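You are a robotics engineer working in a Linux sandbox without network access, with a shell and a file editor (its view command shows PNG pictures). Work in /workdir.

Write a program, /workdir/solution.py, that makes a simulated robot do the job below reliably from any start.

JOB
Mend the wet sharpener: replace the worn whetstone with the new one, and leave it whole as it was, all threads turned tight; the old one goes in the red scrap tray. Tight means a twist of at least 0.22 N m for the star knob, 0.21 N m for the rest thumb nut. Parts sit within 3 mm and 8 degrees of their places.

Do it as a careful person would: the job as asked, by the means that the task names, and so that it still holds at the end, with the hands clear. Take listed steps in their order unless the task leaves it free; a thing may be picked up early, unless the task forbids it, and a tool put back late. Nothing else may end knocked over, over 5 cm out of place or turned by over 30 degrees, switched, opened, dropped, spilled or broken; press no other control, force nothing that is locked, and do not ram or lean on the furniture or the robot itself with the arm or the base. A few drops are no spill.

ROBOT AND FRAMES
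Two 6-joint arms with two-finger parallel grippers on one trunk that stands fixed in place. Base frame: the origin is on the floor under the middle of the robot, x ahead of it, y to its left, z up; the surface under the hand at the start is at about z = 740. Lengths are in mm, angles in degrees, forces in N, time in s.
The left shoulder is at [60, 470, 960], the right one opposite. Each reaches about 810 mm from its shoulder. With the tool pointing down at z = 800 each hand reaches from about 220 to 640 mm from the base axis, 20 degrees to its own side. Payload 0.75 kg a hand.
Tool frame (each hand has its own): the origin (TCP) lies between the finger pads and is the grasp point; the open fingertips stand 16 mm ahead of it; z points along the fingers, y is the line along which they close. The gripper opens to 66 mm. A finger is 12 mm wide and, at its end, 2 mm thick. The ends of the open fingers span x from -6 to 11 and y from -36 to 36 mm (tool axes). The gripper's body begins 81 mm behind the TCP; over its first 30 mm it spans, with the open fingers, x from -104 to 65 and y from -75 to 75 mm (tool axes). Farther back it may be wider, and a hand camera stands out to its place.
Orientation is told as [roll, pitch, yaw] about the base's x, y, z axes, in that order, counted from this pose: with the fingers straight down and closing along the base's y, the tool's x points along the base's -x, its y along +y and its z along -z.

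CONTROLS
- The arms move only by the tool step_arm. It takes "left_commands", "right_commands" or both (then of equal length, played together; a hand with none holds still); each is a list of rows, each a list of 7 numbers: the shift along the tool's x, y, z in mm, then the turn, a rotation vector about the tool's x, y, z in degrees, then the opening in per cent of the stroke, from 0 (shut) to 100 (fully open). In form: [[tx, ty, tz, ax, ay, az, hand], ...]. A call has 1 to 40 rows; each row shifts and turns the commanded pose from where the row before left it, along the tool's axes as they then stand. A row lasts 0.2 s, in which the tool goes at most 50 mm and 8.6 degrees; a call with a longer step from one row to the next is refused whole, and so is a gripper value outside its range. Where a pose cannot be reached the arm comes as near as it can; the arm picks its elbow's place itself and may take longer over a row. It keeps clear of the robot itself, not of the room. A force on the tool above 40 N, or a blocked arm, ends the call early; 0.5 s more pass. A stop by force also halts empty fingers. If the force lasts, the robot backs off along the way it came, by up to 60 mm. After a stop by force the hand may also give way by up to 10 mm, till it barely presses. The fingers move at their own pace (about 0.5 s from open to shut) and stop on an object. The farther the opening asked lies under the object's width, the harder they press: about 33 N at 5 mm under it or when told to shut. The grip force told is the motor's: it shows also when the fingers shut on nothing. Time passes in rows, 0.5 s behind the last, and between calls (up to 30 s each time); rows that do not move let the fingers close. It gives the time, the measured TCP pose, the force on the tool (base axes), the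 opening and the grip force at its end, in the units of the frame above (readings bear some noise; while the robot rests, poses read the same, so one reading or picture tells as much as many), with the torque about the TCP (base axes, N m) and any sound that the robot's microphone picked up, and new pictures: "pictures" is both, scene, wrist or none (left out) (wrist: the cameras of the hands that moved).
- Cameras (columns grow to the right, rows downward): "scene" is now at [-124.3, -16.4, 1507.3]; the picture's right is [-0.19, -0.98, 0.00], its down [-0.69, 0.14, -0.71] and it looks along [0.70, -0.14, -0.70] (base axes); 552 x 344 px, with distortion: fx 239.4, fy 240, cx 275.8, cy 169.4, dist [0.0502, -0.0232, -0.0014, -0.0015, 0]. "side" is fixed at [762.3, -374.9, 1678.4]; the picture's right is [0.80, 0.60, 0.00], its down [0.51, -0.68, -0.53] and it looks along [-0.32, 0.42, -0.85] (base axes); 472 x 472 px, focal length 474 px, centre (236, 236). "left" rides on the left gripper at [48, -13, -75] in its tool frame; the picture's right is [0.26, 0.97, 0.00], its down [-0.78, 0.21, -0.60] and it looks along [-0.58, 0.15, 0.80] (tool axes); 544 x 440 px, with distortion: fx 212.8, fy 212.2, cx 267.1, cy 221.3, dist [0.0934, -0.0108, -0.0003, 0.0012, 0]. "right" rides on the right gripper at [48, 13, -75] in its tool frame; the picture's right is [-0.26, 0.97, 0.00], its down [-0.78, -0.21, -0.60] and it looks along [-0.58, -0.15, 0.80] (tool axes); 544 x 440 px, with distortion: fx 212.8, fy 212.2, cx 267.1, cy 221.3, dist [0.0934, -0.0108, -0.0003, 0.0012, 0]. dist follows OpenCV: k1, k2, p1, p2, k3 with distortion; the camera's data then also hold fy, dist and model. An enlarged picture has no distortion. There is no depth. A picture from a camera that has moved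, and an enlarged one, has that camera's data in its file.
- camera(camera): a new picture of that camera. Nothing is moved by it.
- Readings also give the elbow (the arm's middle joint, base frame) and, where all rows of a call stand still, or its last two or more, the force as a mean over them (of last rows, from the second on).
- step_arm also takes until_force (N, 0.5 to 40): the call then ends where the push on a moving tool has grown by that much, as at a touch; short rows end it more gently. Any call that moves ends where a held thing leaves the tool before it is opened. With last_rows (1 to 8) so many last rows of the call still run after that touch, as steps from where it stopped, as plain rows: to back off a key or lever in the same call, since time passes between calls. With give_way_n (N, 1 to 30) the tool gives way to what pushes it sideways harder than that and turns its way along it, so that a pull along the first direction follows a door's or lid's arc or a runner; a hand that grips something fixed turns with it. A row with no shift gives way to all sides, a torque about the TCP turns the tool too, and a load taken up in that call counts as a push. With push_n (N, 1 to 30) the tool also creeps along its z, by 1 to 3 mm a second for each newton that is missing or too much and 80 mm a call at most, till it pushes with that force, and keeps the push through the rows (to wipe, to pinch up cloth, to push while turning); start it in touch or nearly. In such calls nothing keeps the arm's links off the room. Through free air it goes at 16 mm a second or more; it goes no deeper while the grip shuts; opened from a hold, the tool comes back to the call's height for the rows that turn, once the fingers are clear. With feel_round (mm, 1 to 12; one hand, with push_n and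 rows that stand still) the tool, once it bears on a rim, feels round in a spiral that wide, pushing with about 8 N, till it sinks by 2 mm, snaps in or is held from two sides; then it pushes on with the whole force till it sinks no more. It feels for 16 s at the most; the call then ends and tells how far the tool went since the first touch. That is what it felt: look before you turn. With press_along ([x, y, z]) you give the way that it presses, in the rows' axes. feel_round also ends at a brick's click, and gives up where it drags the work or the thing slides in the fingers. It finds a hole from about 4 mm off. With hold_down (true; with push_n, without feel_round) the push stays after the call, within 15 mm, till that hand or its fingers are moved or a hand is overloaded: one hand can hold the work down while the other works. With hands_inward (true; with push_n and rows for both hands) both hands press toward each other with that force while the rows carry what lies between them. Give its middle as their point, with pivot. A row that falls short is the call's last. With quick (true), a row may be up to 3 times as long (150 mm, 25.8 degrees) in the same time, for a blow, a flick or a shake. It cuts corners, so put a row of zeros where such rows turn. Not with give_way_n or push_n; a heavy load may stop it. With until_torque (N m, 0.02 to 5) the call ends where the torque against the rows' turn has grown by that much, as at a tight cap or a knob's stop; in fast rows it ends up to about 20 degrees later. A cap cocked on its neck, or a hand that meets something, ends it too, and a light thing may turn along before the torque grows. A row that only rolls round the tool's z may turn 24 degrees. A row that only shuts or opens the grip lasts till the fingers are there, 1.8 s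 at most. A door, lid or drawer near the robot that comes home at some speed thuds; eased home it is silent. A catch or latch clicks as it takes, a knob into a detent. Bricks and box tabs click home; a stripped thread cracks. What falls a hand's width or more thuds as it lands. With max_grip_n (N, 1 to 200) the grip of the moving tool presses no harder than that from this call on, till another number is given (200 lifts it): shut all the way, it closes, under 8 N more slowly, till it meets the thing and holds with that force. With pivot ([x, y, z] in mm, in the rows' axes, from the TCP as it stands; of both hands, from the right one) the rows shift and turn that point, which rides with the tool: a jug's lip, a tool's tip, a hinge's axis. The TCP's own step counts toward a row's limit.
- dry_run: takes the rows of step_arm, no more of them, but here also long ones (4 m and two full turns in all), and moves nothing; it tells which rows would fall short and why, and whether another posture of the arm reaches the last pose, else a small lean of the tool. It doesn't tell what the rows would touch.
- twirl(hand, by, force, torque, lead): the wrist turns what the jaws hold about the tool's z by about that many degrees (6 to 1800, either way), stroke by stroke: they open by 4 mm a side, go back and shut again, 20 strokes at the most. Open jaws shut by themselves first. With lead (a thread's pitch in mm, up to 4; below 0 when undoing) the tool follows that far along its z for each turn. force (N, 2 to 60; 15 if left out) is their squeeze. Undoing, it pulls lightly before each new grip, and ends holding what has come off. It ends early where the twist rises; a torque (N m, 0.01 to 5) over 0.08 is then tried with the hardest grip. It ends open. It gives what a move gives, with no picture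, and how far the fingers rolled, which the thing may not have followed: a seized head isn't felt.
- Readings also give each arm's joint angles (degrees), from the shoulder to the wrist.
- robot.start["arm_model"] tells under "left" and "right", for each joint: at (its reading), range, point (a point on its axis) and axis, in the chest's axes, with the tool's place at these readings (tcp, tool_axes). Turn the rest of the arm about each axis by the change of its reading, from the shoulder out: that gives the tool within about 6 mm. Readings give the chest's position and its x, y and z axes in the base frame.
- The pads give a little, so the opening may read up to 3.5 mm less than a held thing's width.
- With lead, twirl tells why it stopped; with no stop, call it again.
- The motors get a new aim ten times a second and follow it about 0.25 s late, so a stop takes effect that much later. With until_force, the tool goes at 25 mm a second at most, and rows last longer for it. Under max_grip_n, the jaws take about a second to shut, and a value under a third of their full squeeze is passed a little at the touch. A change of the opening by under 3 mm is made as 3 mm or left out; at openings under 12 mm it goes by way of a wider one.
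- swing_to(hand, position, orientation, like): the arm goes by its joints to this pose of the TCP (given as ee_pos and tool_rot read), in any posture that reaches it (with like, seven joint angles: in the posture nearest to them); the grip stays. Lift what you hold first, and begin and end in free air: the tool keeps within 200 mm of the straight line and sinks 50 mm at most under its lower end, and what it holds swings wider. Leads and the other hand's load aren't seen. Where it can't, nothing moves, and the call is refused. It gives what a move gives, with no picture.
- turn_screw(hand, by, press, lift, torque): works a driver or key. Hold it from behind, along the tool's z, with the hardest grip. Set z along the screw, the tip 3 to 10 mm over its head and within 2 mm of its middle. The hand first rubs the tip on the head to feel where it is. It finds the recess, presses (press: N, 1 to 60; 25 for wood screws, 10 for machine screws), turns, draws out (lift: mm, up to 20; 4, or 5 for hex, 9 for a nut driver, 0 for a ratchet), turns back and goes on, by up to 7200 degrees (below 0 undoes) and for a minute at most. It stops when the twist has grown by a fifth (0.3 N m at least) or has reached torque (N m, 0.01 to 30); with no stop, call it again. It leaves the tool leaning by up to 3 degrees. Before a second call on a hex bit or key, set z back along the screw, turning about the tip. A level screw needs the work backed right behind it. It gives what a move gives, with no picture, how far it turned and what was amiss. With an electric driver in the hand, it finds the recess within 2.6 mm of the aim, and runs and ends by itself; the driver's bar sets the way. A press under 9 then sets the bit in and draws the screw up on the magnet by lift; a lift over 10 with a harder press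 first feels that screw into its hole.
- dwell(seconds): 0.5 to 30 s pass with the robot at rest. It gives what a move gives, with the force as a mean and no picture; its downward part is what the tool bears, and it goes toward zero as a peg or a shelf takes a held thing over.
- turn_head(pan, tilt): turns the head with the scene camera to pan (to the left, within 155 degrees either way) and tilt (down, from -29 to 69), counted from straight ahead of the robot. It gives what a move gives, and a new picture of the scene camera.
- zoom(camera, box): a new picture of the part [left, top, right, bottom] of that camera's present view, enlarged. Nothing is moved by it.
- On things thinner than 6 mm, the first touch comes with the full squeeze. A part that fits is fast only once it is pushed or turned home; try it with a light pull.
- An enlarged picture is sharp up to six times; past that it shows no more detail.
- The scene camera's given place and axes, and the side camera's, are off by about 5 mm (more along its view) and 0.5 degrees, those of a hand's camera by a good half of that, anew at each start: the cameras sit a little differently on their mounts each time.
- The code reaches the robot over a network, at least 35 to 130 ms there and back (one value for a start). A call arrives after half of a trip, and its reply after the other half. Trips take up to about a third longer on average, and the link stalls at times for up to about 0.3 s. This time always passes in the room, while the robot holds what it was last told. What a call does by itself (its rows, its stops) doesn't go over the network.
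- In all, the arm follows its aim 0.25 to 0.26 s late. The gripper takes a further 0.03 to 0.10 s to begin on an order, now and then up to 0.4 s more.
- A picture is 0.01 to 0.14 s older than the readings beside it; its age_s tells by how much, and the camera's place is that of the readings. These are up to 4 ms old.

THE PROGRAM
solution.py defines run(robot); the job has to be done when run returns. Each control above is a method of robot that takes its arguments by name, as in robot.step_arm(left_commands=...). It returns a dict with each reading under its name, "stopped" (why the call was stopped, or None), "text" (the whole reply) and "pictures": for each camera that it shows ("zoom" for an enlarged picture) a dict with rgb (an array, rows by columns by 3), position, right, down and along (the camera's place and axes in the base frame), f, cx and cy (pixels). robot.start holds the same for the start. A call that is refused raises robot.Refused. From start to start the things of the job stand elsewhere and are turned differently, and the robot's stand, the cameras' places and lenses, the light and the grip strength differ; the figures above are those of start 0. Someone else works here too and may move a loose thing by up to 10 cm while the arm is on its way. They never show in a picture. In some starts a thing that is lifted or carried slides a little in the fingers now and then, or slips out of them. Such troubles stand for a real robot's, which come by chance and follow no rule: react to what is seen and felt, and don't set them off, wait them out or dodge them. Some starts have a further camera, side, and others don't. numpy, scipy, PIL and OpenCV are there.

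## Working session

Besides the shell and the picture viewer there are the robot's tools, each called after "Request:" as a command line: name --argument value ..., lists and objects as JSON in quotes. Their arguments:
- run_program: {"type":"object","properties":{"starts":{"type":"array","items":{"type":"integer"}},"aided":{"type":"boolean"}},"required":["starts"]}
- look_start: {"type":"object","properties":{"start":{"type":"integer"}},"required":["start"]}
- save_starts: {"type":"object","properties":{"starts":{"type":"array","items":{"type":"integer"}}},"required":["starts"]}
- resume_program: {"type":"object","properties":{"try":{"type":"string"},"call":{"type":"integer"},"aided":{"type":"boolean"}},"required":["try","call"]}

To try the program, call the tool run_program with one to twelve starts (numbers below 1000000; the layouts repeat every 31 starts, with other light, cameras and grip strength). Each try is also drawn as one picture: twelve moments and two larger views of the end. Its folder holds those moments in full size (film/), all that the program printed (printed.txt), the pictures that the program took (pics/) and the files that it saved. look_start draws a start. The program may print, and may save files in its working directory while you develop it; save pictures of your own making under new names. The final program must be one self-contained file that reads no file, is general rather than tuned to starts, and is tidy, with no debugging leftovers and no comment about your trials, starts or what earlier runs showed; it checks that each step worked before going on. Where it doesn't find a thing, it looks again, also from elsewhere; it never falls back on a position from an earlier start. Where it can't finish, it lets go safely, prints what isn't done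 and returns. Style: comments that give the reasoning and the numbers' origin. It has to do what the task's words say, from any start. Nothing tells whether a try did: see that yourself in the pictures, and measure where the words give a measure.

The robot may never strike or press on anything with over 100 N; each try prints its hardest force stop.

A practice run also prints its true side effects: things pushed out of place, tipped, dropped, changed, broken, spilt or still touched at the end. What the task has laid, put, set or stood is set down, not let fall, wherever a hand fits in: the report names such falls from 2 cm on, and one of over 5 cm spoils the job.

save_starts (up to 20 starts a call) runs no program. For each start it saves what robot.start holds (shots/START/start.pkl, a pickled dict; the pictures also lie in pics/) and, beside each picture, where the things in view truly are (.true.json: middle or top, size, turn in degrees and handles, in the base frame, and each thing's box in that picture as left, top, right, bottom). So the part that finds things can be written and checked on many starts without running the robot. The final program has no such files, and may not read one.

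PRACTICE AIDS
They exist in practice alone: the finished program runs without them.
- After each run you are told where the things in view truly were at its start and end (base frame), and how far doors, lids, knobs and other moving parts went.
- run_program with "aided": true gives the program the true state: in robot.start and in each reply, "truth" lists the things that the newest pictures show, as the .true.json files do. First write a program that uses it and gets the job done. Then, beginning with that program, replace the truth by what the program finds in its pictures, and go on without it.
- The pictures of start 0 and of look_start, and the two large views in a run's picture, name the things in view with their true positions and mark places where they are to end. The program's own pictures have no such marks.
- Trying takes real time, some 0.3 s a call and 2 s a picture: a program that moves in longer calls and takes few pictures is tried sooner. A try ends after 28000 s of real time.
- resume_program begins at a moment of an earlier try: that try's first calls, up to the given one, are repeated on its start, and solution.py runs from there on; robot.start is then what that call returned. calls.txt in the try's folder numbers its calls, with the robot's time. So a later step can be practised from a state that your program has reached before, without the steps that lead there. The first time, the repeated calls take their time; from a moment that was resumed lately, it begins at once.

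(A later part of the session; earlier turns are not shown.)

```bash
cd /workdir; cat src/7_*.py
```

```text
# ------------------------------------------------------------------------------------ the bench

MOVED = 110         # someone may move a loose thing by up to 10 cm
CLEAR = 0.78        # shadows and grooves can match up to three quarters of a small part's outline


def merit(fitted):
    """The points of a fit that found an edge, less a part of those that did not."""
    _, found = fitted
    return found.count * found.share


def fixed(found):
    """A piece of a straight edge matches anywhere along it, and so does not fix a place."""
    return np.linalg.eigvalsh(found.covariance[:2, :2]).max() < 2.5 ** 2


def distinct(fits):
    """The poses of the fits that match best, one for each place."""
    poses = []
    for pose, found in sorted(fits, key=lambda fitted: -fitted[1].share):
        if found.share > 0.5 and found.count > 13 and all(
                length((pose - other)[:2, 3]) > 25 for other in poses):
            poses.append(pose)
    return poses


class Bench:
    """What is known of the sharpener and the loose things round it."""

    def __init__(self, robot):
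        self.robot = robot
        # The base frame's pose: level, and as the head's camera with its mounting error has it.
        self.robot_base = self.head_base = None
        self.scene = None
        self.feeder, self.rest = make_feeder(), make_rest()
        self.nuts = [*map(make_nut, ("left", "right"), POSTS, ((-98, 270), (-98, 232)))]
        self.knob, self.flange = make_knob(), make_flange()
        self.worn, self.new, self.tray = make_worn_stone(), make_new_stone(), make_tray()
        self.in_the_way = [self.feeder, *self.nuts, self.rest, self.knob, self.flange]
        self.parts = [*self.in_the_way, self.worn, self.new, self.tray]
        self.fixtures = [SHARPENER, LEAFLET]
        self.barred = []        # places where something unseen has been felt

    def lying(self, but):
        return [part for part in self.parts if part is not but and part.pose is not None]

    def landmarks(self):
        return [SHARPENER, SPINDLE, *(part for part in self.parts if part.untouched)]

    def relief(self, but, margin, more=()):
        return Relief([*self.fixtures, *more, *self.lying(but)], margin)

    def free_poses(self, part, spots, turns, margin, reserved=()):
        """Spot by spot, the poses in which the part would lie on the board or the housing, clear
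        of all else by the margin. What is over 30 mm high is passed on a longer way down and may
        be tipped over, so it gets three times the margin."""
        ground = self.relief(part, 0)
        near, far = (self.relief(part, k * margin, [*reserved, *self.barred]) for k in (1, 3))
        for (x, y, _), level in zip(spots, ground.under(spots)):
            for pose in (at(x, y, level) @ turned for turned in turns if level in (0, DECK)):
                points = apply(pose, part.points)
                if (near.under(points).max() <= level and far.under(points).max() <= level + 30
                        and (ground.under(points) == level).mean() > 0.8):
                    yield pose

    def stands(self, part, sign):
        """Free places for the part, each with a price for its distance from the part's usual
        stand on that side."""
        usual = np.array([*part.stand, 0]) * (1, sign, 1)
        ways = lattice(spaced(-240, 240, 4), spaced(-200, 200, 8), [0])
        turns = [at(yaw=yaw) for yaw in range(0, 360 if part.period == 360 else 1, 90)]
        # The stands of the larger parts that are still to come off are kept free.
        reserved = [Body(other.shapes, at(other.stand[0], sign * other.stand[1]))
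                    for other in (self.rest, self.flange) if other.untouched and other is not part]
        poses = self.free_poses(part, usual + ways[np.argsort(length(ways))], turns, 4, reserved)
        return [(length(pose[:2, 3] - usual[:2]) / 3, pose @ spin)
                for pose in islice(poses, 250) for spin in part.spins]

    def stands_free(self, part):
        """Whether the part stands upright where it is in nothing's way."""
        spot, yaw = part.pose[:3, 3], heading(part.pose[:, 0])
        return any(length(offset(pose, part.pose)) < 5
                   for pose in self.free_poses(part, spot[None], [at(yaw=yaw)], 0))

    # ---- finding things

    def find_sharpener(self):
        """Fix the sharpener's frame by the head's camera. The robot faces the table, so the
        search covers what the arms can reach, with the board at about the height of the table."""
        for pan, tilt_down in ((0, 50), (20, 45), (-20, 55)):
            view = View(self.robot.turn_head(pan=pan, tilt=tilt_down)["pictures"]["scene"])
            guesses = likely_poses(view, SHARPENER.shapes, np.array([430, 0, BOARD_HEIGHT]),
                                   (180, 330), [at(yaw=yaw) for yaw in range(-24, 25, 6)])
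            pose, found = max((fit(view, Body(SHARPENER.shapes, guess), [], [np.eye(4)],
                                   variances(10, 10, 5, 0.4, 0.4, 3)) for guess in guesses),
                              key=lambda result: result[1].count)
            if found.share < 0.4:
                continue
            self.scene, self.head_base = view, inverse(pose)
            view.pose = self.head_base @ view.told
            close = self.overview(MIDDLE, (200, 420))
            found = aim_camera(close, self.landmarks(), [], 1, variances(3 * [5], 3 * [0.4]))
            if found.share > 0.45:
                self.head_base = close.pose @ inverse(close.told)
                self.robot_base = inverse(upright(inverse(self.head_base)))
                return
        raise GiveUp("the sharpener is not to be seen")

    def overview(self, centre, span):
        """An enlarged picture from the head, of the table within span of the centre."""
        corners = centre * (1, 1, 0) + lattice(*((-half, half) for half in span), (0, 90))
        pixels = self.scene.project(corners)
        box = np.clip([pixels.min(0), pixels.max(0)], 0, self.scene.size).astype(int)
        view = View(self.robot.zoom(camera="scene", box=box.ravel().tolist())["pictures"]["zoom"])
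        view.pose = self.head_base @ view.told
        return view

    def fit_near(self, view, part, believed, riders):
        """The part's pose and its match, within some millimetres of the believed pose."""
        yaws = ((-8, 0, 8) if toppled(believed) else spaced(-36, 36, 9) if part.period == 72
                else (-4, 0, 4) if part.period else (0,))

        def trial(pose, spread, lean):
            shifts = (spaced(-2 * s, 2 * s, 1.5) if s > 1 else [0] for s in spread)
            moves = [shifted(np.eye(4), np.array([*shift, 0, 0, yaw]), pose[:3, 3])
                     for *shift, yaw in lattice(*shifts, yaws)]
            return fit(view, Body(part.shapes, pose), self.cover(part, riders), moves,
                       variances(spread, lean, lean, max(yaws) + 0.1))

        # One picture tells a small thing's distance badly. So it is taken to be centred on its
        # spindle or stud, or to lie on what is under it, unless that fits clearly worse.
        pose, relief = part.levelled(believed), self.relief(part, 0)
        if part.guided(pose):
            pose[:2, 3], spread = part.seat[:2, 3], (0.5, 0.5, 3)
        else:
            ground = np.median(relief.under(apply(pose, part.points)))
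            pose, spread = up(pose, ground - part.lowest(pose)), (3, 3, 0.8)
        pose, found = trial(pose, spread, 1)
        if found.share < 0.75:
            other, loose = trial(believed, (3, 3, 2), 3)
            if loose.share > found.share + 0.2 and part.sunk(other, relief) < 5:
                return other, loose
        return pose, found

    def locate(self, view, part, riders=()):
        pose, found = self.fit_near(view, part, part.pose, riders)
        if part.fallen and found.share < 0.85:      # how it lies may show better from here
            fits = self.candidates(view, part, apply(part.pose, part.middle), (8, 8), riders)
            if fits and fits[0][1].share > found.share + 0.12:
                pose, found = fits[0]
        return self.has_colour(view, part, pose, riders) and self.accept(part, pose, found, 0.5)

    def has_colour(self, view, part, pose, riders):
        """Edges alone can be had by chance, as among the worn stone's grooves."""
        points, others = apply(pose, part.core), self.cover(part, riders)
        points = points[view.shows(points) & ~hidden(view.eye, points, others, 1, 5)]
        return len(points) > 2 and view.coloured(points[None], part.colour)[0] >= part.colour.share

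    def candidates(self, view, part, centre, span, riders=(), raised=0, fallen=True):
        """Fits of the part within span of the centre, best first. It may be on its seat, or on
        whatever else is there; if it has fallen, it may lie in any way."""
        relief, others = self.relief(part, 0), self.cover(part, riders)
        feet, wide = part.points[::len(part.points) // 100 + 1], max(span) > 50
        step = np.clip(np.degrees(4 * view.pixel_size(centre) / part.radius), 4, 15)
        twins = [nut for nut in self.nuts if part in self.nuts and nut is not part]
        fits = []

        def sift(turned, places):
            points = apply(turned, feet)
            ground = relief.under((places[:, None] + points).reshape(-1, 3))
            heights = ground.reshape(len(places), -1) - points[:, 2]
            places[:, 2] = heights.max(1) + raised
            # It must be borne on every side of its middle, as nearly as the few lies allow.
            bearing = heights > heights.max(1, keepdims=True) - 3 - part.radius / 6
            borne = (bearing @ (points @ compass(1, 1)[1].T > -part.radius / 8)).all(1)
            share = view.coloured(places[:, None] + apply(turned, part.core), part.colour)
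            return places[borne & (share > 0.7 * part.colour.share)]

        def consider(pose, found):
            if self.has_colour(view, part, pose, riders) and all(
                    length((pose - twin.pose)[:2, 3]) > twin.radius for twin in twins):
                # A wrong lie can match well too: often by sinking into the ground, and, as it
                # shows more of its edges, by a fifth more points than the upright one.
                doubt = (1 + (part.sunk(pose, relief) / 4) ** 2) * (1.2 if pose[2, 2] < 0.99 else 1)
                fits.append((pose, found._replace(count=found.count / doubt)))

        if part.seat is not None and (abs(part.seat[:2, 3] - centre[:2]) < span).all():
            consider(*self.fit_near(view, part, up(part.seat, 3), riders))
        for lie in part.lies if fallen else part.lies[:1]:
            # From afar only the place matters, and a lean that lifts the rim by 14 mm hardly shows.
            if wide and 1 < np.radians(tilt(lie)) * part.radius < 14:
                continue
            turns = [at(yaw=yaw) @ lie for yaw in self.yaws(part, lie, step)]
            covariance = variances(6, 6, 3, 5, 5, 5 if len(turns) > 1 else 0.1)
            for guess in likely_poses(view, part.shapes, centre, span, turns, sift):
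                body = Body(part.shapes, guess)
                consider(*fit(view, body, others, [np.eye(4)], covariance, (9, 5, 3)))
            if wide and any(found.share > 0.88 and found.count > 25 for _, found in fits):
                break
        return sorted(fits, key=merit, reverse=True)

    def yaws(self, part, lie, step):
        """The ways that the part may point when it lies like that."""
        if part is self.rest:       # both ends look alike; it is taken to have turned least
            return heading(part.pose[:, 0]) + np.arange(-90, 90, step)
        period = part.period if tilt(lie) < 1 else 360
        return np.arange(0, period or 1, step if part.period else 15)

    def board_candidates(self, part, **options):
        """As candidates, from the head: on each half of the board and the table round it."""
        fits = []
        for centre in np.array([(20.0, 220, 0), (20, -220, 0)]):
            view = self.overview(centre, (210, 260))
            fits += self.candidates(view, part, centre, (180, 230), **options)
        return sorted(fits, key=merit, reverse=True)

    def choose(self, part, fits, share=0.55, count=14):
        return bool(fits) and self.accept(part, *fits[0], share, count)

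    def neighbours(self, part, place):
        """The loose things that someone could have moved into the way of the part at that place."""
        return [thing for thing in self.lying(part)
                if not (part.guided(place) or thing.guided(thing.pose))
                and length((thing.pose - place)[:2, 3]) < thing.radius + part.radius + MOVED]

    def any_moved(self, view, things, riders):
        """Whether any of the things is seen to have left its place, and is found at another."""
        before = [thing.pose[:3, 3] for thing in things]
        for thing, centre in zip(things, before):
            if len(Outline(view, [thing], self.cover(thing, riders)).points) < 20:
                continue
            pose, found = self.fit_near(view, thing, thing.pose, riders)
            if found.share < 0.45:
                fits = self.candidates(view, thing, centre, 2 * [MOVED], riders, fallen=False)
                self.choose(thing, [one for one in fits if fixed(one[1])], CLEAR, 30)
            elif thing is self.tray and fixed(found):       # the head has seen it only roughly
                self.accept(thing, pose, found, CLEAR)
        return any(length(thing.pose[:3, 3] - centre) > 8 for thing, centre in zip(things, before))

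    def cover(self, part, riders):
        return [*riders, SHARPENER, SPINDLE, *self.lying(part)]

    @staticmethod
    def accept(part, pose, found, share, count=14):
        if found.share < share or found.count < count:
            return False
        # A slight tilt is the match's error: the part stands on something level.
        level = part.levelled(pose)
        part.pose = pose if length(offset(pose, level)[3:]) > 3 else level
        return True

    def search_board(self, part, raised=0):
        if not self.choose(part, self.board_candidates(part, raised=raised, fallen=False)):
            raise Trouble(f"the {part.name} is not to be seen")

    def find_new_stone(self):
        self.search_board(self.new, BATTENS.top)
        self.fixtures.append(Body([BATTENS], at(*self.new.pose[:2, 3])))
```

```bash
cd /workdir; cat src/8_*.py
```

```text
# -------------------------------------------------------------------------------------- the job

PITCH = 1.25        # of the M8 threads
LOOSE = 7           # a nut or the knob is free, and rests on its thread's start, this far up
STROKE = 288        # four lobes of the knob; the wrist has 350 degrees
# A bore catches its pin from about 1.2 mm off. After a miss, the aim goes round in two rings,
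# each beginning along the tool's x, where its camera is least sure.
RETRIES = [(0, 0), (0, 0), (1.4, 0), (-1.4, 0), (0, 1.3), (0, -1.3),
           (2.6, 0), (-2.6, 0), (1.4, 2), (-1.4, -2), (1.4, -2), (-1.4, 2)]


class Job:
    def __init__(self, robot):
        self.bench = Bench(robot)
        self.hands = [Hand(robot, side, self.bench) for side in ("left", "right")]
        self.hand = None        # the one over the board; the other waits
        self.part = None        # the one that it works on
        self.looks = []         # the tool's poses from which a part has been sought

    def steps(self):
        """The steps in the leaflet's order, each as its words, its method and any arguments."""
        bench = self.bench
        yield "find the sharpener", self.survey
        yield "find the scrap tray", bench.search_board, bench.tray
        yield "find the new stone", bench.find_new_stone
        for hand in self.hands:
            yield f"calibrate the {hand.drive.side} hand", self.calibrate, hand
        for part in bench.in_the_way:
            yield f"take off the {part.name}", self.lay_aside, part
        yield "put the worn stone in the scrap tray", self.scrap, bench.worn
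        for part in [bench.new, *reversed(bench.in_the_way)]:
            if part.tight:
                yield f"fit and tighten the {part.name}", self.fasten, part
            else:
                yield f"fit the {part.name}", self.refit, part

    def persist(self, words, method, *arguments):
        for attempt in range(6):
            try:
                if attempt:
                    self.recover()
                return method(*arguments)
            except Trouble as trouble:
                print(f"Trying to {words}: {trouble}.")
        raise GiveUp("no attempt worked")

    def recover(self):
        """After a trouble, lay aside what the hand holds for a fresh grip, get the hand clear, and
        see afresh where and how the part lies."""
        hand, part = self.hand, self.part
        if hand and hand.holds():
            # If no stand will do, it goes back where it came from.
            self.put(part, lambda hand: self.stands(part)(hand) + [(99, part.pose)])
        elif hand and hand.held:
            hand.let_go()
        elif hand:
            hand.drive.set_jaws(np.clip(hand.drive.gap + 8, hand.drive.opening, Drive.STROKE))
        if hand:
            hand.move(up(hand.tool, 30), free=False)
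        if part:
            self.search(part)

    def finish(self):
        """Leave both hands empty and clear of the work."""
        hand = self.hand
        if hand and not hand.holds():
            self.part = None
        try:
            if hand and (hand.held or hand.drive.opening == 0):
                self.persist("let go", self.recover)
        except GiveUp:
            if hand.held:       # lower it till something bears it
                hand.slide(hand.tool, 0, TABLE - hand.tool[2, 3], 4)
                hand.let_go()
        self.use(None)

    # ---- getting ready

    def survey(self):
        for drive in (hand.drive for hand in self.hands):
            way = drive.arm.idle - drive.q
            drive.follow([drive.q + share * way for share in eased(np.abs(way).max() / 4)])
        self.bench.find_sharpener()

    def use(self, hand):
        if self.hand not in (None, hand):
            self.hand.withdraw()
        self.hand = hand

    def calibrate(self, hand):
        """Look at the sharpener from well above it. Turning the hand between the looks tells the
        errors of the arm from those of the camera's mount."""
        self.use(hand)
        for x, y, z, yaw in ((-80, 100, 235, -35), (-90, 20, 220, 25), (-10, 140, 215, -90)):
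            hand.travel(down((x, y * hand.arm.sign, z), yaw * hand.arm.sign))
            hand.look()
        if not (hand.calibrated and hand.knows_fingers):
            raise Trouble("its camera does not make out the sharpener and the fingers")

    # ---- choosing hand, grip and place
    # Places are given as a function of the hand: a list of prices and poses, cheapest first.

    def stands(self, part):
        return lambda hand: self.bench.stands(part, hand.arm.sign)

    def clearings(self, part, lie, places):
        """Places all over the board for the part to lie like that, priced by how well a hand
        could go on from there: to turn it farther up, or else to take it to the places."""
        reliefs, places = self.reliefs(part), lru_cache(places)
        if toppled(lie):
            onward = [(hand, grip) for hand, grip in product(self.hands, part.turning)
                      if max((T @ grip)[2, 2] for T in (lie, part.next_lie(lie))) < -0.6]
        else:
            onward = [(hand, grip) for hand, grip in product(self.hands, part.grips)
                      if self.best_place(hand, part, grip, places(hand), reliefs)[0] < np.inf]
        spots = lattice(spaced(-90, 150, 24), spaced(-360, 360, 24), [0])
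        turns = [at(yaw=yaw) @ lie for yaw in range(0, 360, 30)]
        priced = [(min(hand.strain(pose @ grip, part, 6, reliefs) for hand, grip in onward), pose)
                  for pose in self.bench.free_poses(part, spots, turns, 6) if onward]
        priced = sorted((pair for pair in priced if pair[0] < np.inf), key=first)
        return lambda hand: priced

    def reliefs(self, part):
        """The map that the hand must clear, and two with wider margins that it had better."""
        held = self.hand and self.hand.held
        return [self.bench.relief(part, margin) for margin in (0 if held else 2, 4, 9)]

    def best_place(self, hand, part, grip, places, reliefs):
        best, choice = np.inf, None
        for price, pose in places:
            if price > best:
                break
            price += hand.strain(pose @ grip, part, part.guided(pose) + 6, reliefs)
            if price < best:
                best, choice = price, pose
        return best, choice

    def plan(self, part, places):
        """The hand and the grip that best take the part to one of the places; None if neither
        hand reaches both ends. The part's pose is spun to the like-looking one that is meant."""
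        reliefs, best, choice = self.reliefs(part), np.inf, None
        starts, places = part.alike(part.pose), lru_cache(places)
        for hand, grip in product(self.hands, part.turning if toppled(part.pose) else part.grips):
            price, start = self.best_place(hand, part, grip, starts, reliefs)
            if price < best:
                price += self.best_place(hand, part, grip, places(hand), reliefs)[0]
                price += hand is not self.hand
            if price < best:
                best, choice, part.pose = price, (hand, grip), start
        return choice

    # ---- finding a part

    def regard(self, part, distance, span):
        """Point a hand at the part's place from that far, and tell what may be the part."""
        centre = apply(part.pose, part.middle)
        centre[2] = self.bench.relief(part, 6).under(centre[None])[0] + part.middle[2]
        reliefs = self.reliefs(None)
        tools = [down(centre, yaw, pitch) @ frame(place=-distance * EZ)
                 for yaw in range(0, 360, 30) for pitch in range(-40, 41, 10)]
        # A look that is repeated should be from elsewhere.
        price, hand, tool = min(
            ((hand.strain(tool, part, 0, reliefs) + 3 * (hand is not self.hand)
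              + 2 * sum(length(offset(tool, past).reshape(2, 3)).max() < 35 for past in self.looks),
              hand, tool) for hand, tool in product(self.hands, tools)), key=first)
        if price == np.inf:
            return []
        self.use(hand)
        self.looks.append(tool)
        hand.drive.opening = Drive.STROKE
        hand.travel(tool)
        return self.bench.candidates(hand.look(), part, centre, 2 * [span], hand.riders())

    def search(self, part):
        """Find a part that has fallen or been moved: roughly from high over its last place, or
        else from the head; then from close by, which shows how it lies. A match that isn't clear
        counts only if it stays the best."""
        last, seen, part.fallen = part.pose, [], True
        for from_head in (False, True):
            if from_head:
                self.use(None)
            fits = self.bench.board_candidates(part) if from_head else self.regard(part, 170, MOVED)
            for guess in distinct(fits)[:3]:
                part.pose = guess
                fits = self.regard(part, min(170, 30 + 2 * part.radius), 20)
                if self.bench.choose(part, fits, CLEAR):
                    return
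                seen += fits[:1]
            part.pose = last
        if not self.bench.choose(part, sorted(seen, key=lambda fitted: -fitted[1].share)):
            raise Trouble(f"the {part.name} is not to be seen")

    def find(self, part):
        """Look at the part. Tells whether it and the things round it were where they were left."""
        bench, view, riders = self.bench, self.hand.look(), self.hand.riders()
        if bench.locate(view, part, riders):
            return not bench.any_moved(view, bench.neighbours(part, part.pose), riders)
        self.search(part)
        return False

    # ---- carrying

    def hover(self, part, places):
        """Bring a hand over the part, till it lies where the grip was planned. Returns that."""
        self.part = part
        for _ in range(4):
            choice = self.plan(part, places)
            if choice is None:
                return None
            hand, grip = choice
            self.use(hand)
            hand.drive.opening = part.opening
            hand.travel(up(part.pose @ grip, part.height + 12))
            if self.find(part):
                miss = hand.miss(up(part.pose @ grip, part.height + 12))
                if (length(miss.reshape(2, 3)) < 9).all():
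                    return grip
        raise Trouble("it does not lie where it was seen")

    def pick(self, part, places):
        """Take the part and lift it free. False if no hand can take it to the places."""
        if part.threaded:
            self.undo(part)
        grip = self.hover(part, places)
        if grip is None:
            return False
        hand = self.hand
        hand.settle(up(part.pose @ grip, part.height + 6), 1.5)
        if not hand.slide(part.pose @ grip, part.height + 6, 4, 12):
            raise Trouble("the fingers came down on something")
        seen = self.bench.locate(hand.look(), part, hand.riders())
        if not seen or (length(hand.miss(part.pose @ grip).reshape(2, 3)) > 14).any():
            raise Trouble("it is not between the fingers")
        hand.settle(part.pose @ grip, 0.9)
        hand.take(part, grip)
        start = hand.tool
        if not hand.slide(start, 0, part.guided(part.pose) + 7, 5):
            hand.move(start, free=False)
            hand.let_go()
            part.threaded = bool(part.tight and part.guided(part.pose))
            raise Trouble("it does not come free")
        return True

    def approach(self, part, places):
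        """Bring the held part close over the best of the places, and return that. It stays higher
        than the loose things round there till a look has shown that none has been moved."""
        hand, bench = self.hand, self.bench
        for _ in range(5):
            _, place = self.best_place(hand, part, inverse(hand.inhand), places(hand),
                                       self.reliefs(part))
            if place is None:
                break
            things = bench.neighbours(part, place)
            height = 14 + max([part.guided(place)]
                              + [(thing.pose - place)[2, 3] + thing.height for thing in things])
            hand.travel(up(place @ inverse(hand.inhand), height))
            view = hand.look()
            hand.see_held(view)
            if bench.any_moved(view, things, hand.riders()):
                continue
            # The part may hide a low thing that has been moved under it, so it feels its way.
            line = place @ inverse(hand.inhand)
            if not things or height < 27:
                return place
            hand.move(up(line, 27))
            if hand.slide(line, 27, 6, 7):
                return place
            bench.barred.append(Body(part.shapes, place))
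            hand.move(up(line, height), free=False)
        raise Trouble("the hand cannot get it there as it holds it")

    def put(self, part, places):
        """Set the held part down at the best of the places, and see where it has come to lie."""
        hand = self.hand
        place = self.approach(part, places)
        depth = part.guided(place)
        for retry in RETRIES if depth else RETRIES[:2]:
            aim = frame(place=apply(at(yaw=heading(hand.tool[:, 0])), (*retry, 0))) @ place
            hand.settle(up(aim @ inverse(hand.inhand), depth + 5), 1.5)
            if depth:
                hand.see_held(hand.look())
                hand.settle(up(aim @ inverse(hand.inhand), depth + 4), 0.8)
            # The last step presses lightly, so that the part surely stands before it is let go.
            line = aim @ inverse(hand.inhand)
            hand.slide(line, depth + 4, -1.5, 3.5)
            if hand.miss(line)[2] > (-2.5 if depth else -4):
                break
            hand.slide(hand.tool, 0, hand.miss(line)[2] + depth + 6, 5)
        else:
            raise Trouble("it does not go down into its place")
        hand.let_go()
        hand.slide(hand.tool, 0, part.height + 12, 15)
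        self.find(part)

    def bring(self, part, places):
        """Tells whether a hand could take the part to one of the places, and has done so."""
        if not self.pick(part, places):
            return False
        self.put(part, places)
        return True

    def carry(self, part, places):
        """Bring the part to the places, if need be by way of others: a toppled one is turned up
        a quarter turn at a time, and from a clearing another grip or hand may reach farther."""
        for _ in range(7):
            lie = part.lie_at(part.pose)[0]
            if toppled(lie):
                if self.bring(part, self.clearings(part, part.next_lie(lie), places)):
                    continue
            elif self.bring(part, places):
                if not toppled(part.pose):
                    return
                continue
            lie = lie if toppled(lie) else np.eye(4)
            if not self.bring(part, self.clearings(part, lie, places)):
                break
        raise GiveUp(f"neither hand can bring the {part.name} to its place")

    def lay_aside(self, part):
        if not self.bench.stands_free(part):
            self.carry(part, self.stands(part))

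    def scrap(self, part):
        tray = self.bench.tray
        self.carry(part, lambda hand: part.alike(up(tray.pose, TRAY_FLOOR)))
        inside = apply(inverse(tray.pose), part.pose[:3, 3])
        if np.abs(inside[:2]).max() > 26 or tilt(part.pose) > 6:
            raise Trouble("it does not lie flat in the tray")

    def refit(self, part):
        place = up(part.seat, LOOSE if part.tight else 0)
        if not part.sits(place):
            self.carry(part, lambda hand: part.alike(place))
        if not part.sits(place):
            raise Trouble("it does not sit in its place")

    def fasten(self, part):
        if not part.threaded:
            self.refit(part)
        self.tighten(part)

    # ---- threads

    def over_thread(self, part):
        """Bring a hand round the part, with its wrist in the middle of its range. Returns the
        tool's pose there; it is the same at any height of the part, as the pads are long enough."""
        centre = up(part.seat, min(part.grips, key=tilt)[2, 3])[:3, 3]
        # The hand at work keeps on, unless it would be much stretched and the other one less so.
        hand = min(self.hands, key=lambda hand: (
            max(Hand.EASY, length(hand.wrist(down(centre)))) + 2 * (hand is not self.hand)))
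        self.part = part

        def axis():
            yaws = heading(part.pose[:, 0]) + 90 + np.arange(0, 360, 36)
            poses = [hand.within_reach(down(centre, yaw)) for yaw in yaws]
            return min(poses, key=lambda pose: abs(hand.joints(pose)[5]))

        def go_over():
            self.use(hand)
            hand.drive.opening = part.opening
            hand.travel(up(axis(), part.height + 12))

        go_over()
        if not self.find(part):
            go_over()
        if length((part.pose - part.seat)[:2, 3]) > 3 or toppled(part.pose):
            part.threaded = False
            raise Trouble("it is not on its thread")
        if tilt(axis()) > 6:
            raise GiveUp(f"neither hand can stand straight over the {part.name}")
        hand.settle(up(axis(), part.height + 8), 1.5)
        if not hand.slide(axis(), part.height + 8, 2, 12):
            raise Trouble("the fingers came down on something")
        hand.look()
        part.untouched = False
        return axis()

    def angle(self, axis):
        """How far the hand is turned about the thread."""
        hand = self.hand
        return hand.arm.sign * (hand.joints(axis) - hand.drive.q)[5]

    def wind(self, axis, angle):
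        """Turn the open hand to that angle about the thread, and centre it there. It turns a
        little higher up, or a finger might dip beside the tool rest and pull the hand aside."""
        hand, goal = self.hand, axis @ at(yaw=angle)
        hand.move(up(axis @ at(yaw=self.angle(axis)), 6), free=False)
        stopped = hand.drive.roll(angle - self.angle(axis), until_torque=0.25)
        if stopped or length(hand.miss(goal)[:2]) > 12:
            raise Trouble("a finger caught on something")
        hand.settle(goal, 1.0)

    def stroke(self, part, axis, way, **options):
        """One turn of the wrist with the part. Tells whether the twist ended it."""
        drive = self.hand.drive
        self.wind(axis, -way * STROKE / 2)
        self.hand.shut_on(part)
        stopped = drive.roll(way * STROKE, **options)
        if abs(drive.gap - part.width) > 5:
            raise Trouble("it has slipped out of the fingers")
        drive.set_jaws(part.opening)
        return stopped

    def risen(self, part, axis):
        """How far the part stands over its seat, as seen from just above it."""
        self.wind(axis, 0)
        self.hand.slide(axis, 0, part.height + 12, 15)
        self.find(part)
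        rise = (part.pose - part.seat)[2, 3]
        part.threaded = rise < LOOSE - 2
        return rise

    def undo(self, part):
        axis = self.over_thread(part)
        turns = max(0, part.seat[2, 3] + LOOSE - part.pose[2, 3]) / PITCH + 1
        for _ in range(int(np.ceil(turns * 360 / STROKE))):
            self.stroke(part, axis, -1)
        part.pose = at(*part.seat[:3, 3] + LOOSE * EZ, heading(part.pose[:, 0]))
        self.risen(part, axis)
        if part.threaded:
            raise Trouble("it has not come up its thread")

    def tighten(self, part):
        axis = self.over_thread(part)
        hand, drive = self.hand, self.hand.drive
        # A stop comes a quarter of a second late, so the last turn before the seat goes slowly.
        # In quick rows the wrist's own drag can show as 0.12 N m.
        part.threaded = True
        quick = ((part.pose - part.seat)[2, 3] / PITCH - 0.8) * 360 / STROKE
        for count in range(int(quick) + 5):
            if self.stroke(part, axis, 1, step=24 if count + 1 < quick else 8, until_torque=0.22):
                break
        # Grip afresh with room to turn on, a whole number of the knob's lobes back.
        self.wind(axis, self.angle(axis) % 72 - 72)
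        drive.roll(-6)
        drive.roll(6, step=2)
        friction, twists = drive.twist, []
        hand.shut_on(part)
        # The twist grows by about 0.02 N m a degree, till the pads slip at about 0.35.
        while len(twists) < 25 and max(twists, default=0) < 1.5 * part.tight:
            drive.roll(2)
            twists.append(friction - drive.twist)
        drive.relax()
        drive.set_jaws(part.opening)
        part.pose = at(*part.seat[:3, 3], heading(part.pose[:, 0]))
        if self.risen(part, axis) > 2.5 or max(twists) < 1.15 * part.tight:
            raise Trouble("it is not tight on its seat")


def run(robot):
    job = Job(robot)
    steps = list(job.steps())
    try:
        while steps:
            job.persist(*steps[0])
            steps.pop(0)
    except (GiveUp, robot.Refused) as reason:
        print(f"Giving up: {reason}. Not done: {'; '.join(step[0] for step in steps)}.")
    try:
        job.finish()
    except (GiveUp, Trouble, robot.Refused) as reason:
        print(f"The hand is not clear of the work: {reason}.")
```

```bash
cd /workdir; cp -r src src_036; cat dev/hooks.py; echo ------; cat dev/slip.py; echo ------; cat dev/opt.py; echo -----; cat dev/drop.py; echo -----; cat dev/watch.py
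```

```text
# ================= DEBUG HOOKS
import pickle as _pk, time as _time, traceback as _tb, io as _io
np.set_printoptions(precision=2, suppress=True, linewidth=220)
RESUME=None; UNTIL=None; VERB=0; WALL=4200
class D: calls=0; log=[]; truth=[]; origin=None; job=None; pic=None; t=0; last=None; fits=[]
_dbg=open('dbg.txt','w'); _print=print
def say(*a): _print(f'{D.calls:4d}',*[np.round(x,2) if isinstance(x,(np.ndarray,float)) else x for x in a],flush=True,file=_dbg)
def print(*a): _print(D.calls,*a,flush=True); say('!!!',*a)
class Spy:
    def __init__(s,robot): s._r=robot; s.start=robot.start; s.Refused=robot.Refused
    def __getattr__(s,name):
        def call(**kw):
            if _time.time()-D.t0>WALL: say('WALL CAP'); raise Halt
            r=getattr(s._r,name)(**kw); D.calls+=1; D.t=r.get('time_s',D.t); D.last=r
            if r.get('pictures'):
                D.truth=r.get('truth') or []; D.pic=list(r['pictures'].values())[0]
            if r['stopped']: say('STOPPED',r['stopped'])
            odd=[l for l in r['text'].split('\n') if l and 'joints allow' not in l and not l.startswith(('left_','right_','chest','head','time_s','truth','stops so far','stopped'))]
            if odd and name=='step_arm' and not r.get('pictures'): say('TEXT',' | '.join(odd)[:300])
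            return r
        return call
NAMES={'drip feeder':'drip feeder','left thumb nut':'rest thumb nut','right thumb nut':'rest thumb nut','tool rest':'tool rest','star knob':'star knob','stone flange':'stone flange','worn stone':'worn whetstone','new stone':'new whetstone','scrap tray':'red scrap tray'}
def vs_truth(part,pose):
    if D.origin is None: return ''
    c=apply(pose,(-22 if 'feeder' in part.name else 0,0,part.height/2))
    T=[t for t in D.truth if t['name']==NAMES[part.name] and 'centre' in t]
    if not T: return 'no truth'
    t=min(T,key=lambda t:length(t['centre']-D.origin-c))
    e=c-(t['centre']-D.origin)
    return f"err {e.round(1)} yaw {heading(pose[:,0]):.1f}/{t['yaw']+90} tilt {tilt(pose):.1f}/{t['tilt']}"+(' BAD' if length(e)>4 else '')
def wrap(cls,name):
    def deco(f):
        old=getattr(cls,name); setattr(cls,name,lambda *a,**k:f(old,*a,**k))
    return deco
_match=match
def match(*a,**k):
    m=_match(*a,**k); D.fits.append(m); return m
def keep(kind,view,hand=None):
    b=D.job.bench; pic=dict(D.pic); buf=_io.BytesIO()
    pic['rgb']=cv2.imencode('.png',pic['rgb'])[1]
    D.log.append(dict(call=D.calls,kind=kind,pic=pic,pose=view.pose.copy(),truth=D.truth,origin=D.origin,parts={p.name:(p.pose,p.untouched) for p in b.parts},
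        **(dict(tool=hand.tool,gap=hand.drive.gap,held=hand.held and hand.held.name,inhand=hand.inhand,side=hand.drive.side,q=hand.drive.q) if hand else {})))
@wrap(Hand,'look')
def _(old,h):
    was=h.camera(h.errors); knew=h.knows_fingers; v=old(h); m=D.fits[-1]
    if not knew: say('  fingers',D.fits[-2].share,D.fits[-2].count,h.errors[6:12])
    say('  look',h.drive.side[0],float(m.share),m.count,'innov',offset(m.move,np.eye(4),apply(h.tool,h.point)),'at',apply(h.tool,h.point).round(0)); keep('look',v,h); return v
@wrap(Hand,'see_held')
def _(old,h,v):
    was=h.inhand; g=h.gripped
    try: old(h,v)
    finally:
        m=D.fits[-1]; say('  held',h.held.name,float(m.share),m.count,offset(h.inhand,was),'SLID' if h.gripped is not g else '',vs_truth(h.held,h.tool@h.inhand)); D.log[-1]['inhand2']=h.inhand
@wrap(Bench,'overview')
def _(old,b,*a):
    v=old(b,*a); keep('zoom',v); return v
_accept=Bench.accept
def _acc(part,pose,found,*a):
    was=part.pose; ok=_accept(part,pose,found,*a)
    say('  seen' if ok else '  UNSEEN',part.name,float(found.share),found.count,pose[:3,3],vs_truth(part,pose)); D.log[-1].setdefault('seen',[]).append((part.name,pose,ok)); return ok
Bench.accept=staticmethod(_acc)
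@wrap(Hand,'settle')
def _(old,h,goal,tol):
    n=D.calls; first=h.miss(goal)
    try: old(h,goal,tol)
    finally:
        if D.calls>n and (VERB or tol!=1.0 or D.calls>n+3): say('  settle',D.calls-n,'tol',tol,first[:3],'->',h.miss(goal))
@wrap(Hand,'slide')
def _(old,h,line,a,b,step):
    out=[]; ok=True; zs=spaced(a,b,step); z=a
    for z0,z in zip(zs,zs[1:]):
        ok=old(h,line,z0,z,99); e=h.miss(up(line,z)); out.append(f'{z:.0f}:({e[0]:.1f},{e[1]:.1f},{e[2]:.1f})')
        if not ok: break
    say('  slide',ok,*out,'rot',h.miss(up(line,z))[3:],'F',h.drive.reply[h.drive.side+'_wrist_force']); return ok
@wrap(Hand,'travel')
def _(old,h,goal):
    old(h,goal); say('  travel',goal[:3,3].round(0),'tilt',round(tilt(goal)),'yaw',round(heading(-goal[:,0])),'miss',h.miss(goal),'bias',h.drive.bias,'play',h.drive.extra_play)
@wrap(Hand,'take')
def _(old,h,part,g):
    old(h,part,g); say('  took',part.name,h.drive.gap,h.drive.reply[h.drive.side+'_grasp_force'],h.inhand[:3,3])
@wrap(Drive,'roll')
def _(old,d,angle,step=24,**k):
    r=old(d,angle,step,**k)
    if abs(angle)<10 or r: say('   roll',angle,'q5',d.q[5],'twist',float(d.twist),'gap',d.gap)
    return r
@wrap(Drive,'follow')
def _(old,d,path,free=True,**k):
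    q0=d.q; old(d,path,free,**k); D.moves.append((D.calls,d.side,q0,path[-1],d.q,free,d.weight,d.load_point,d.bias.copy(),d.extra_play.copy(),d.arm.joints(d.command),len(path)))
D.moves=[]
def snapshot(job):
    b=job.bench
    return dict(calls=D.calls,origin=D.origin,start=D.start,hand=job.hands.index(job.hand) if job.hand else None,bench={k:getattr(b,k) for k in('robot_base','head_base')},
      scene=b.scene and {k:v for k,v in b.scene.__dict__.items() if k!='lab'},parts=[(p.pose,p.untouched) for p in b.parts],
      hands=[({k:v for k,v in h.__dict__.items() if k not in('drive','bench','arm','held')},{k:v for k,v in h.drive.__dict__.items() if k not in('robot','arm','reply')}) for h in job.hands])
def restore(job,s):
    b=job.bench; b.__dict__.update(s['bench']); b.scene=View.__new__(View); b.scene.__dict__.update(s['scene'])
    for p,(pose,u) in zip(b.parts,s['parts']): p.pose,p.untouched=pose,u
    for h,(a,d) in zip(job.hands,s['hands']): h.__dict__.update(a); h.drive.__dict__.update(d)
    job.hand=None if s['hand'] is None else job.hands[s['hand']]; D.calls=s['calls']; D.origin=s['origin']
class Halt(Exception): pass
@wrap(Job,'steps')
def _(old,job):
    D.job=job; steps=list(old(job)); D.index={s[0]:i for i,s in enumerate(steps)}
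    if RESUME: restore(job,D.saved); steps=steps[D.saved['step']:]
    return steps
@wrap(Job,'persist')
def _(old,job,words,*a):
    i=D.index.get(words)
    if i is not None:
        _pk.dump({**snapshot(job),'step':i},open(f'ck{i}.pkl','wb'))
        if UNTIL is not None and i>=UNTIL: raise Halt
    say('=====',i,words,'t',D.t,'wall',round(_time.time()-D.t0),'cpu',round(_time.process_time())); return old(job,words,*a)
_run=run
def run(robot):
    D.t0=_time.time(); spy=Spy(robot)
    if RESUME: D.saved=_pk.load(open('/workdir/runs/'+RESUME,'rb')); spy.start=D.saved['start']
    D.start={k:v for k,v in spy.start.items() if k!='truth'}; D.start['pictures']={k:{**p,'rgb':p['rgb'][:8,:8]} for k,p in spy.start['pictures'].items()}
    for t in ([] if RESUME else robot.start.get('truth') or []):
        if t['name']=='wet sharpener': D.origin=np.array([t['centre'][0]-25,t['centre'][1],752.])
    try: (globals().get('EXPERIMENT') or _run)(spy)
    except Halt: pass
    except Exception: print(_tb.format_exc())
    print('END t',D.t,'wall',round(_time.time()-D.t0),'cpu',round(_time.process_time())); _pk.dump(D.log,open('log.pkl','wb')); _pk.dump(D.moves,open('moves.pkl','wb'))
------

# forced slips early in a carry, as the real ones come
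D.rng=None; D.cut=None; D.slipped={}
@wrap(Job,'approach')
def _(old,job,part,places):
    if D.rng is None: D.rng=np.random.default_rng(int(abs(np.sum(D.start['left_ee_pos'])+np.sum(D.start['right_ee_pos']))*10)+SEED)
    key=(part.name,job.bench.worn.pose[2,3]<50)
    if key not in D.slipped:
        D.slipped[key]=1
        if D.rng.random()<SLIPS[part.name]: D.cut=int(D.rng.integers(5,11) if D.rng.random()<.7 else D.rng.integers(11,25)); D.what=part.name
    return old(job,part,places)
@wrap(Drive,'follow')
def _(old,d,path,free=True,**k):
    if D.cut is None: return old(d,path,free,**k)
    n,D.cut=D.cut,None; old(d,path[:n],False); d.set_jaws(min(66,d.gap+5)); say('DROPPED',D.what,D.job.hand.tool[:3,3],n,len(path)); d.robot.dwell(seconds=.5); d.set_jaws(0)
    raise Trouble('forced drop')
------

UNTIL=None; VERB=0; SEED=0
SLIPS={'drip feeder':.15,'left thumb nut':.2,'right thumb nut':.2,'star knob':.35,'stone flange':.25,'tool rest':.2,'worn stone':.2,'new stone':.25}
-----

# forced drops, to practise the recovery
D.todo=None
@wrap(Job,'approach')
def _(old,job,part,places):
    h=job.hand; b=job.bench
    if D.todo is None:
        D.rng=np.random.default_rng(int(abs(np.sum(D.start['left_ee_pos'])+np.sum(D.start['right_ee_pos']))*10)+SEED)
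        D.todo={n for n,p in DROPS.items() if D.rng.random()<p}; say('DROPS',D.todo)
    if part.name not in D.todo: return old(job,part,places)
    D.todo.discard(part.name); r=D.rng; rel=job.reliefs(part); s=h.arm.sign
    for _ in range(3000):
        spot=np.array([r.uniform(-90,20),s*r.uniform(60,330),0]); pitch=r.choice(PITCHES.get(part.name,[0]))
        ground=b.relief(part,30).under(spot[None])[0]
        if ground>DECK+20: continue
        tool=down(spot+(0,0,ground+r.uniform(*HEIGHTS.get(part.name,(40,110)))),r.uniform(-180,180),pitch)
        pts=apply(tool@h.inhand,part.points)
        if h.strain(tool,part,0,rel)<12 and rel[1].clearance(pts)>15: break
    h.travel(tool); h.drive.set_jaws(66); say('DROPPED',part.name,tool[:3,3],pitch); h.drive.bear(0); h.drive.robot.dwell(seconds=1)
    raise Trouble('forced drop')
@wrap(Job,'plan')
def _(old,job,part,places):
    t=_time.process_time(); c=old(job,part,places)
    if toppled(part.pose) or c is None or _time.process_time()-t>3: say('  plan',part.name,'cpu',round(_time.process_time()-t),'lie',part.pose[2,:3],c and (c[0].drive.side,(part.pose@c[1])[:3,2],c[1][:3,2]))
    return c
@wrap(Bench,'candidates')
def _(old,b,view,part,centre,span,*a,**k):
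    t=_time.process_time(); f=old(b,view,part,centre,span,*a,**k); seen=[]
    for pose,m in f:
        if len(seen)<3 and not any(abs(pose[2,2]-p[2,2])<.3 and length((pose-p)[:3,3])<6 for p,_ in seen): seen.append((pose,m))
    if part.name not in('scrap tray','new stone') or part.pose is None or span[0]<100: say('  cands',part.name,'cpu',round(_time.process_time()-t),[(round(merit(s)),round(float(s[1].share),2),s[0][:3,3].round().tolist(),round(np.degrees(np.arccos(np.clip(s[0][2,2],-1,1))))) for s in seen],'TRUE',[((np.array(t['centre'])-D.origin).round().tolist(),t['tilt']) for t in D.truth if t['name']==NAMES[part.name] and 'centre' in t])
    return f
-----

@wrap(Job,'plan')
def _(old,job,part,places):
    t=_time.process_time(); c=old(job,part,places)
    if toppled(part.pose) or c is None or _time.process_time()-t>3: say('  plan',part.name,'cpu',round(_time.process_time()-t),'lie',part.pose[2,:3],c and (c[0].drive.side,(part.pose@c[1])[:3,2],c[1][:3,2]))
    return c
@wrap(Bench,'candidates')
def _(old,b,view,part,centre,span,*a,**k):
    t=_time.process_time(); f=old(b,view,part,centre,span,*a,**k); seen=[]
    for pose,m in f:
        if len(seen)<3 and not any(abs(pose[2,2]-p[2,2])<.3 and length((pose-p)[:3,3])<6 for p,_ in seen): seen.append((pose,m))
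    if part.name not in('scrap tray','new stone') or part.pose is None or span[0]<100: say('  cands',part.name,'cpu',round(_time.process_time()-t),[(round(merit(s)),round(float(s[1].share),2),s[0][:3,3].round().tolist(),round(np.degrees(np.arccos(np.clip(s[0][2,2],-1,1))))) for s in seen],'TRUE',[((np.array(t['centre'])-D.origin).round().tolist(),t['tilt']) for t in D.truth if t['name']==NAMES[part.name] and 'centre' in t])
    return f
```

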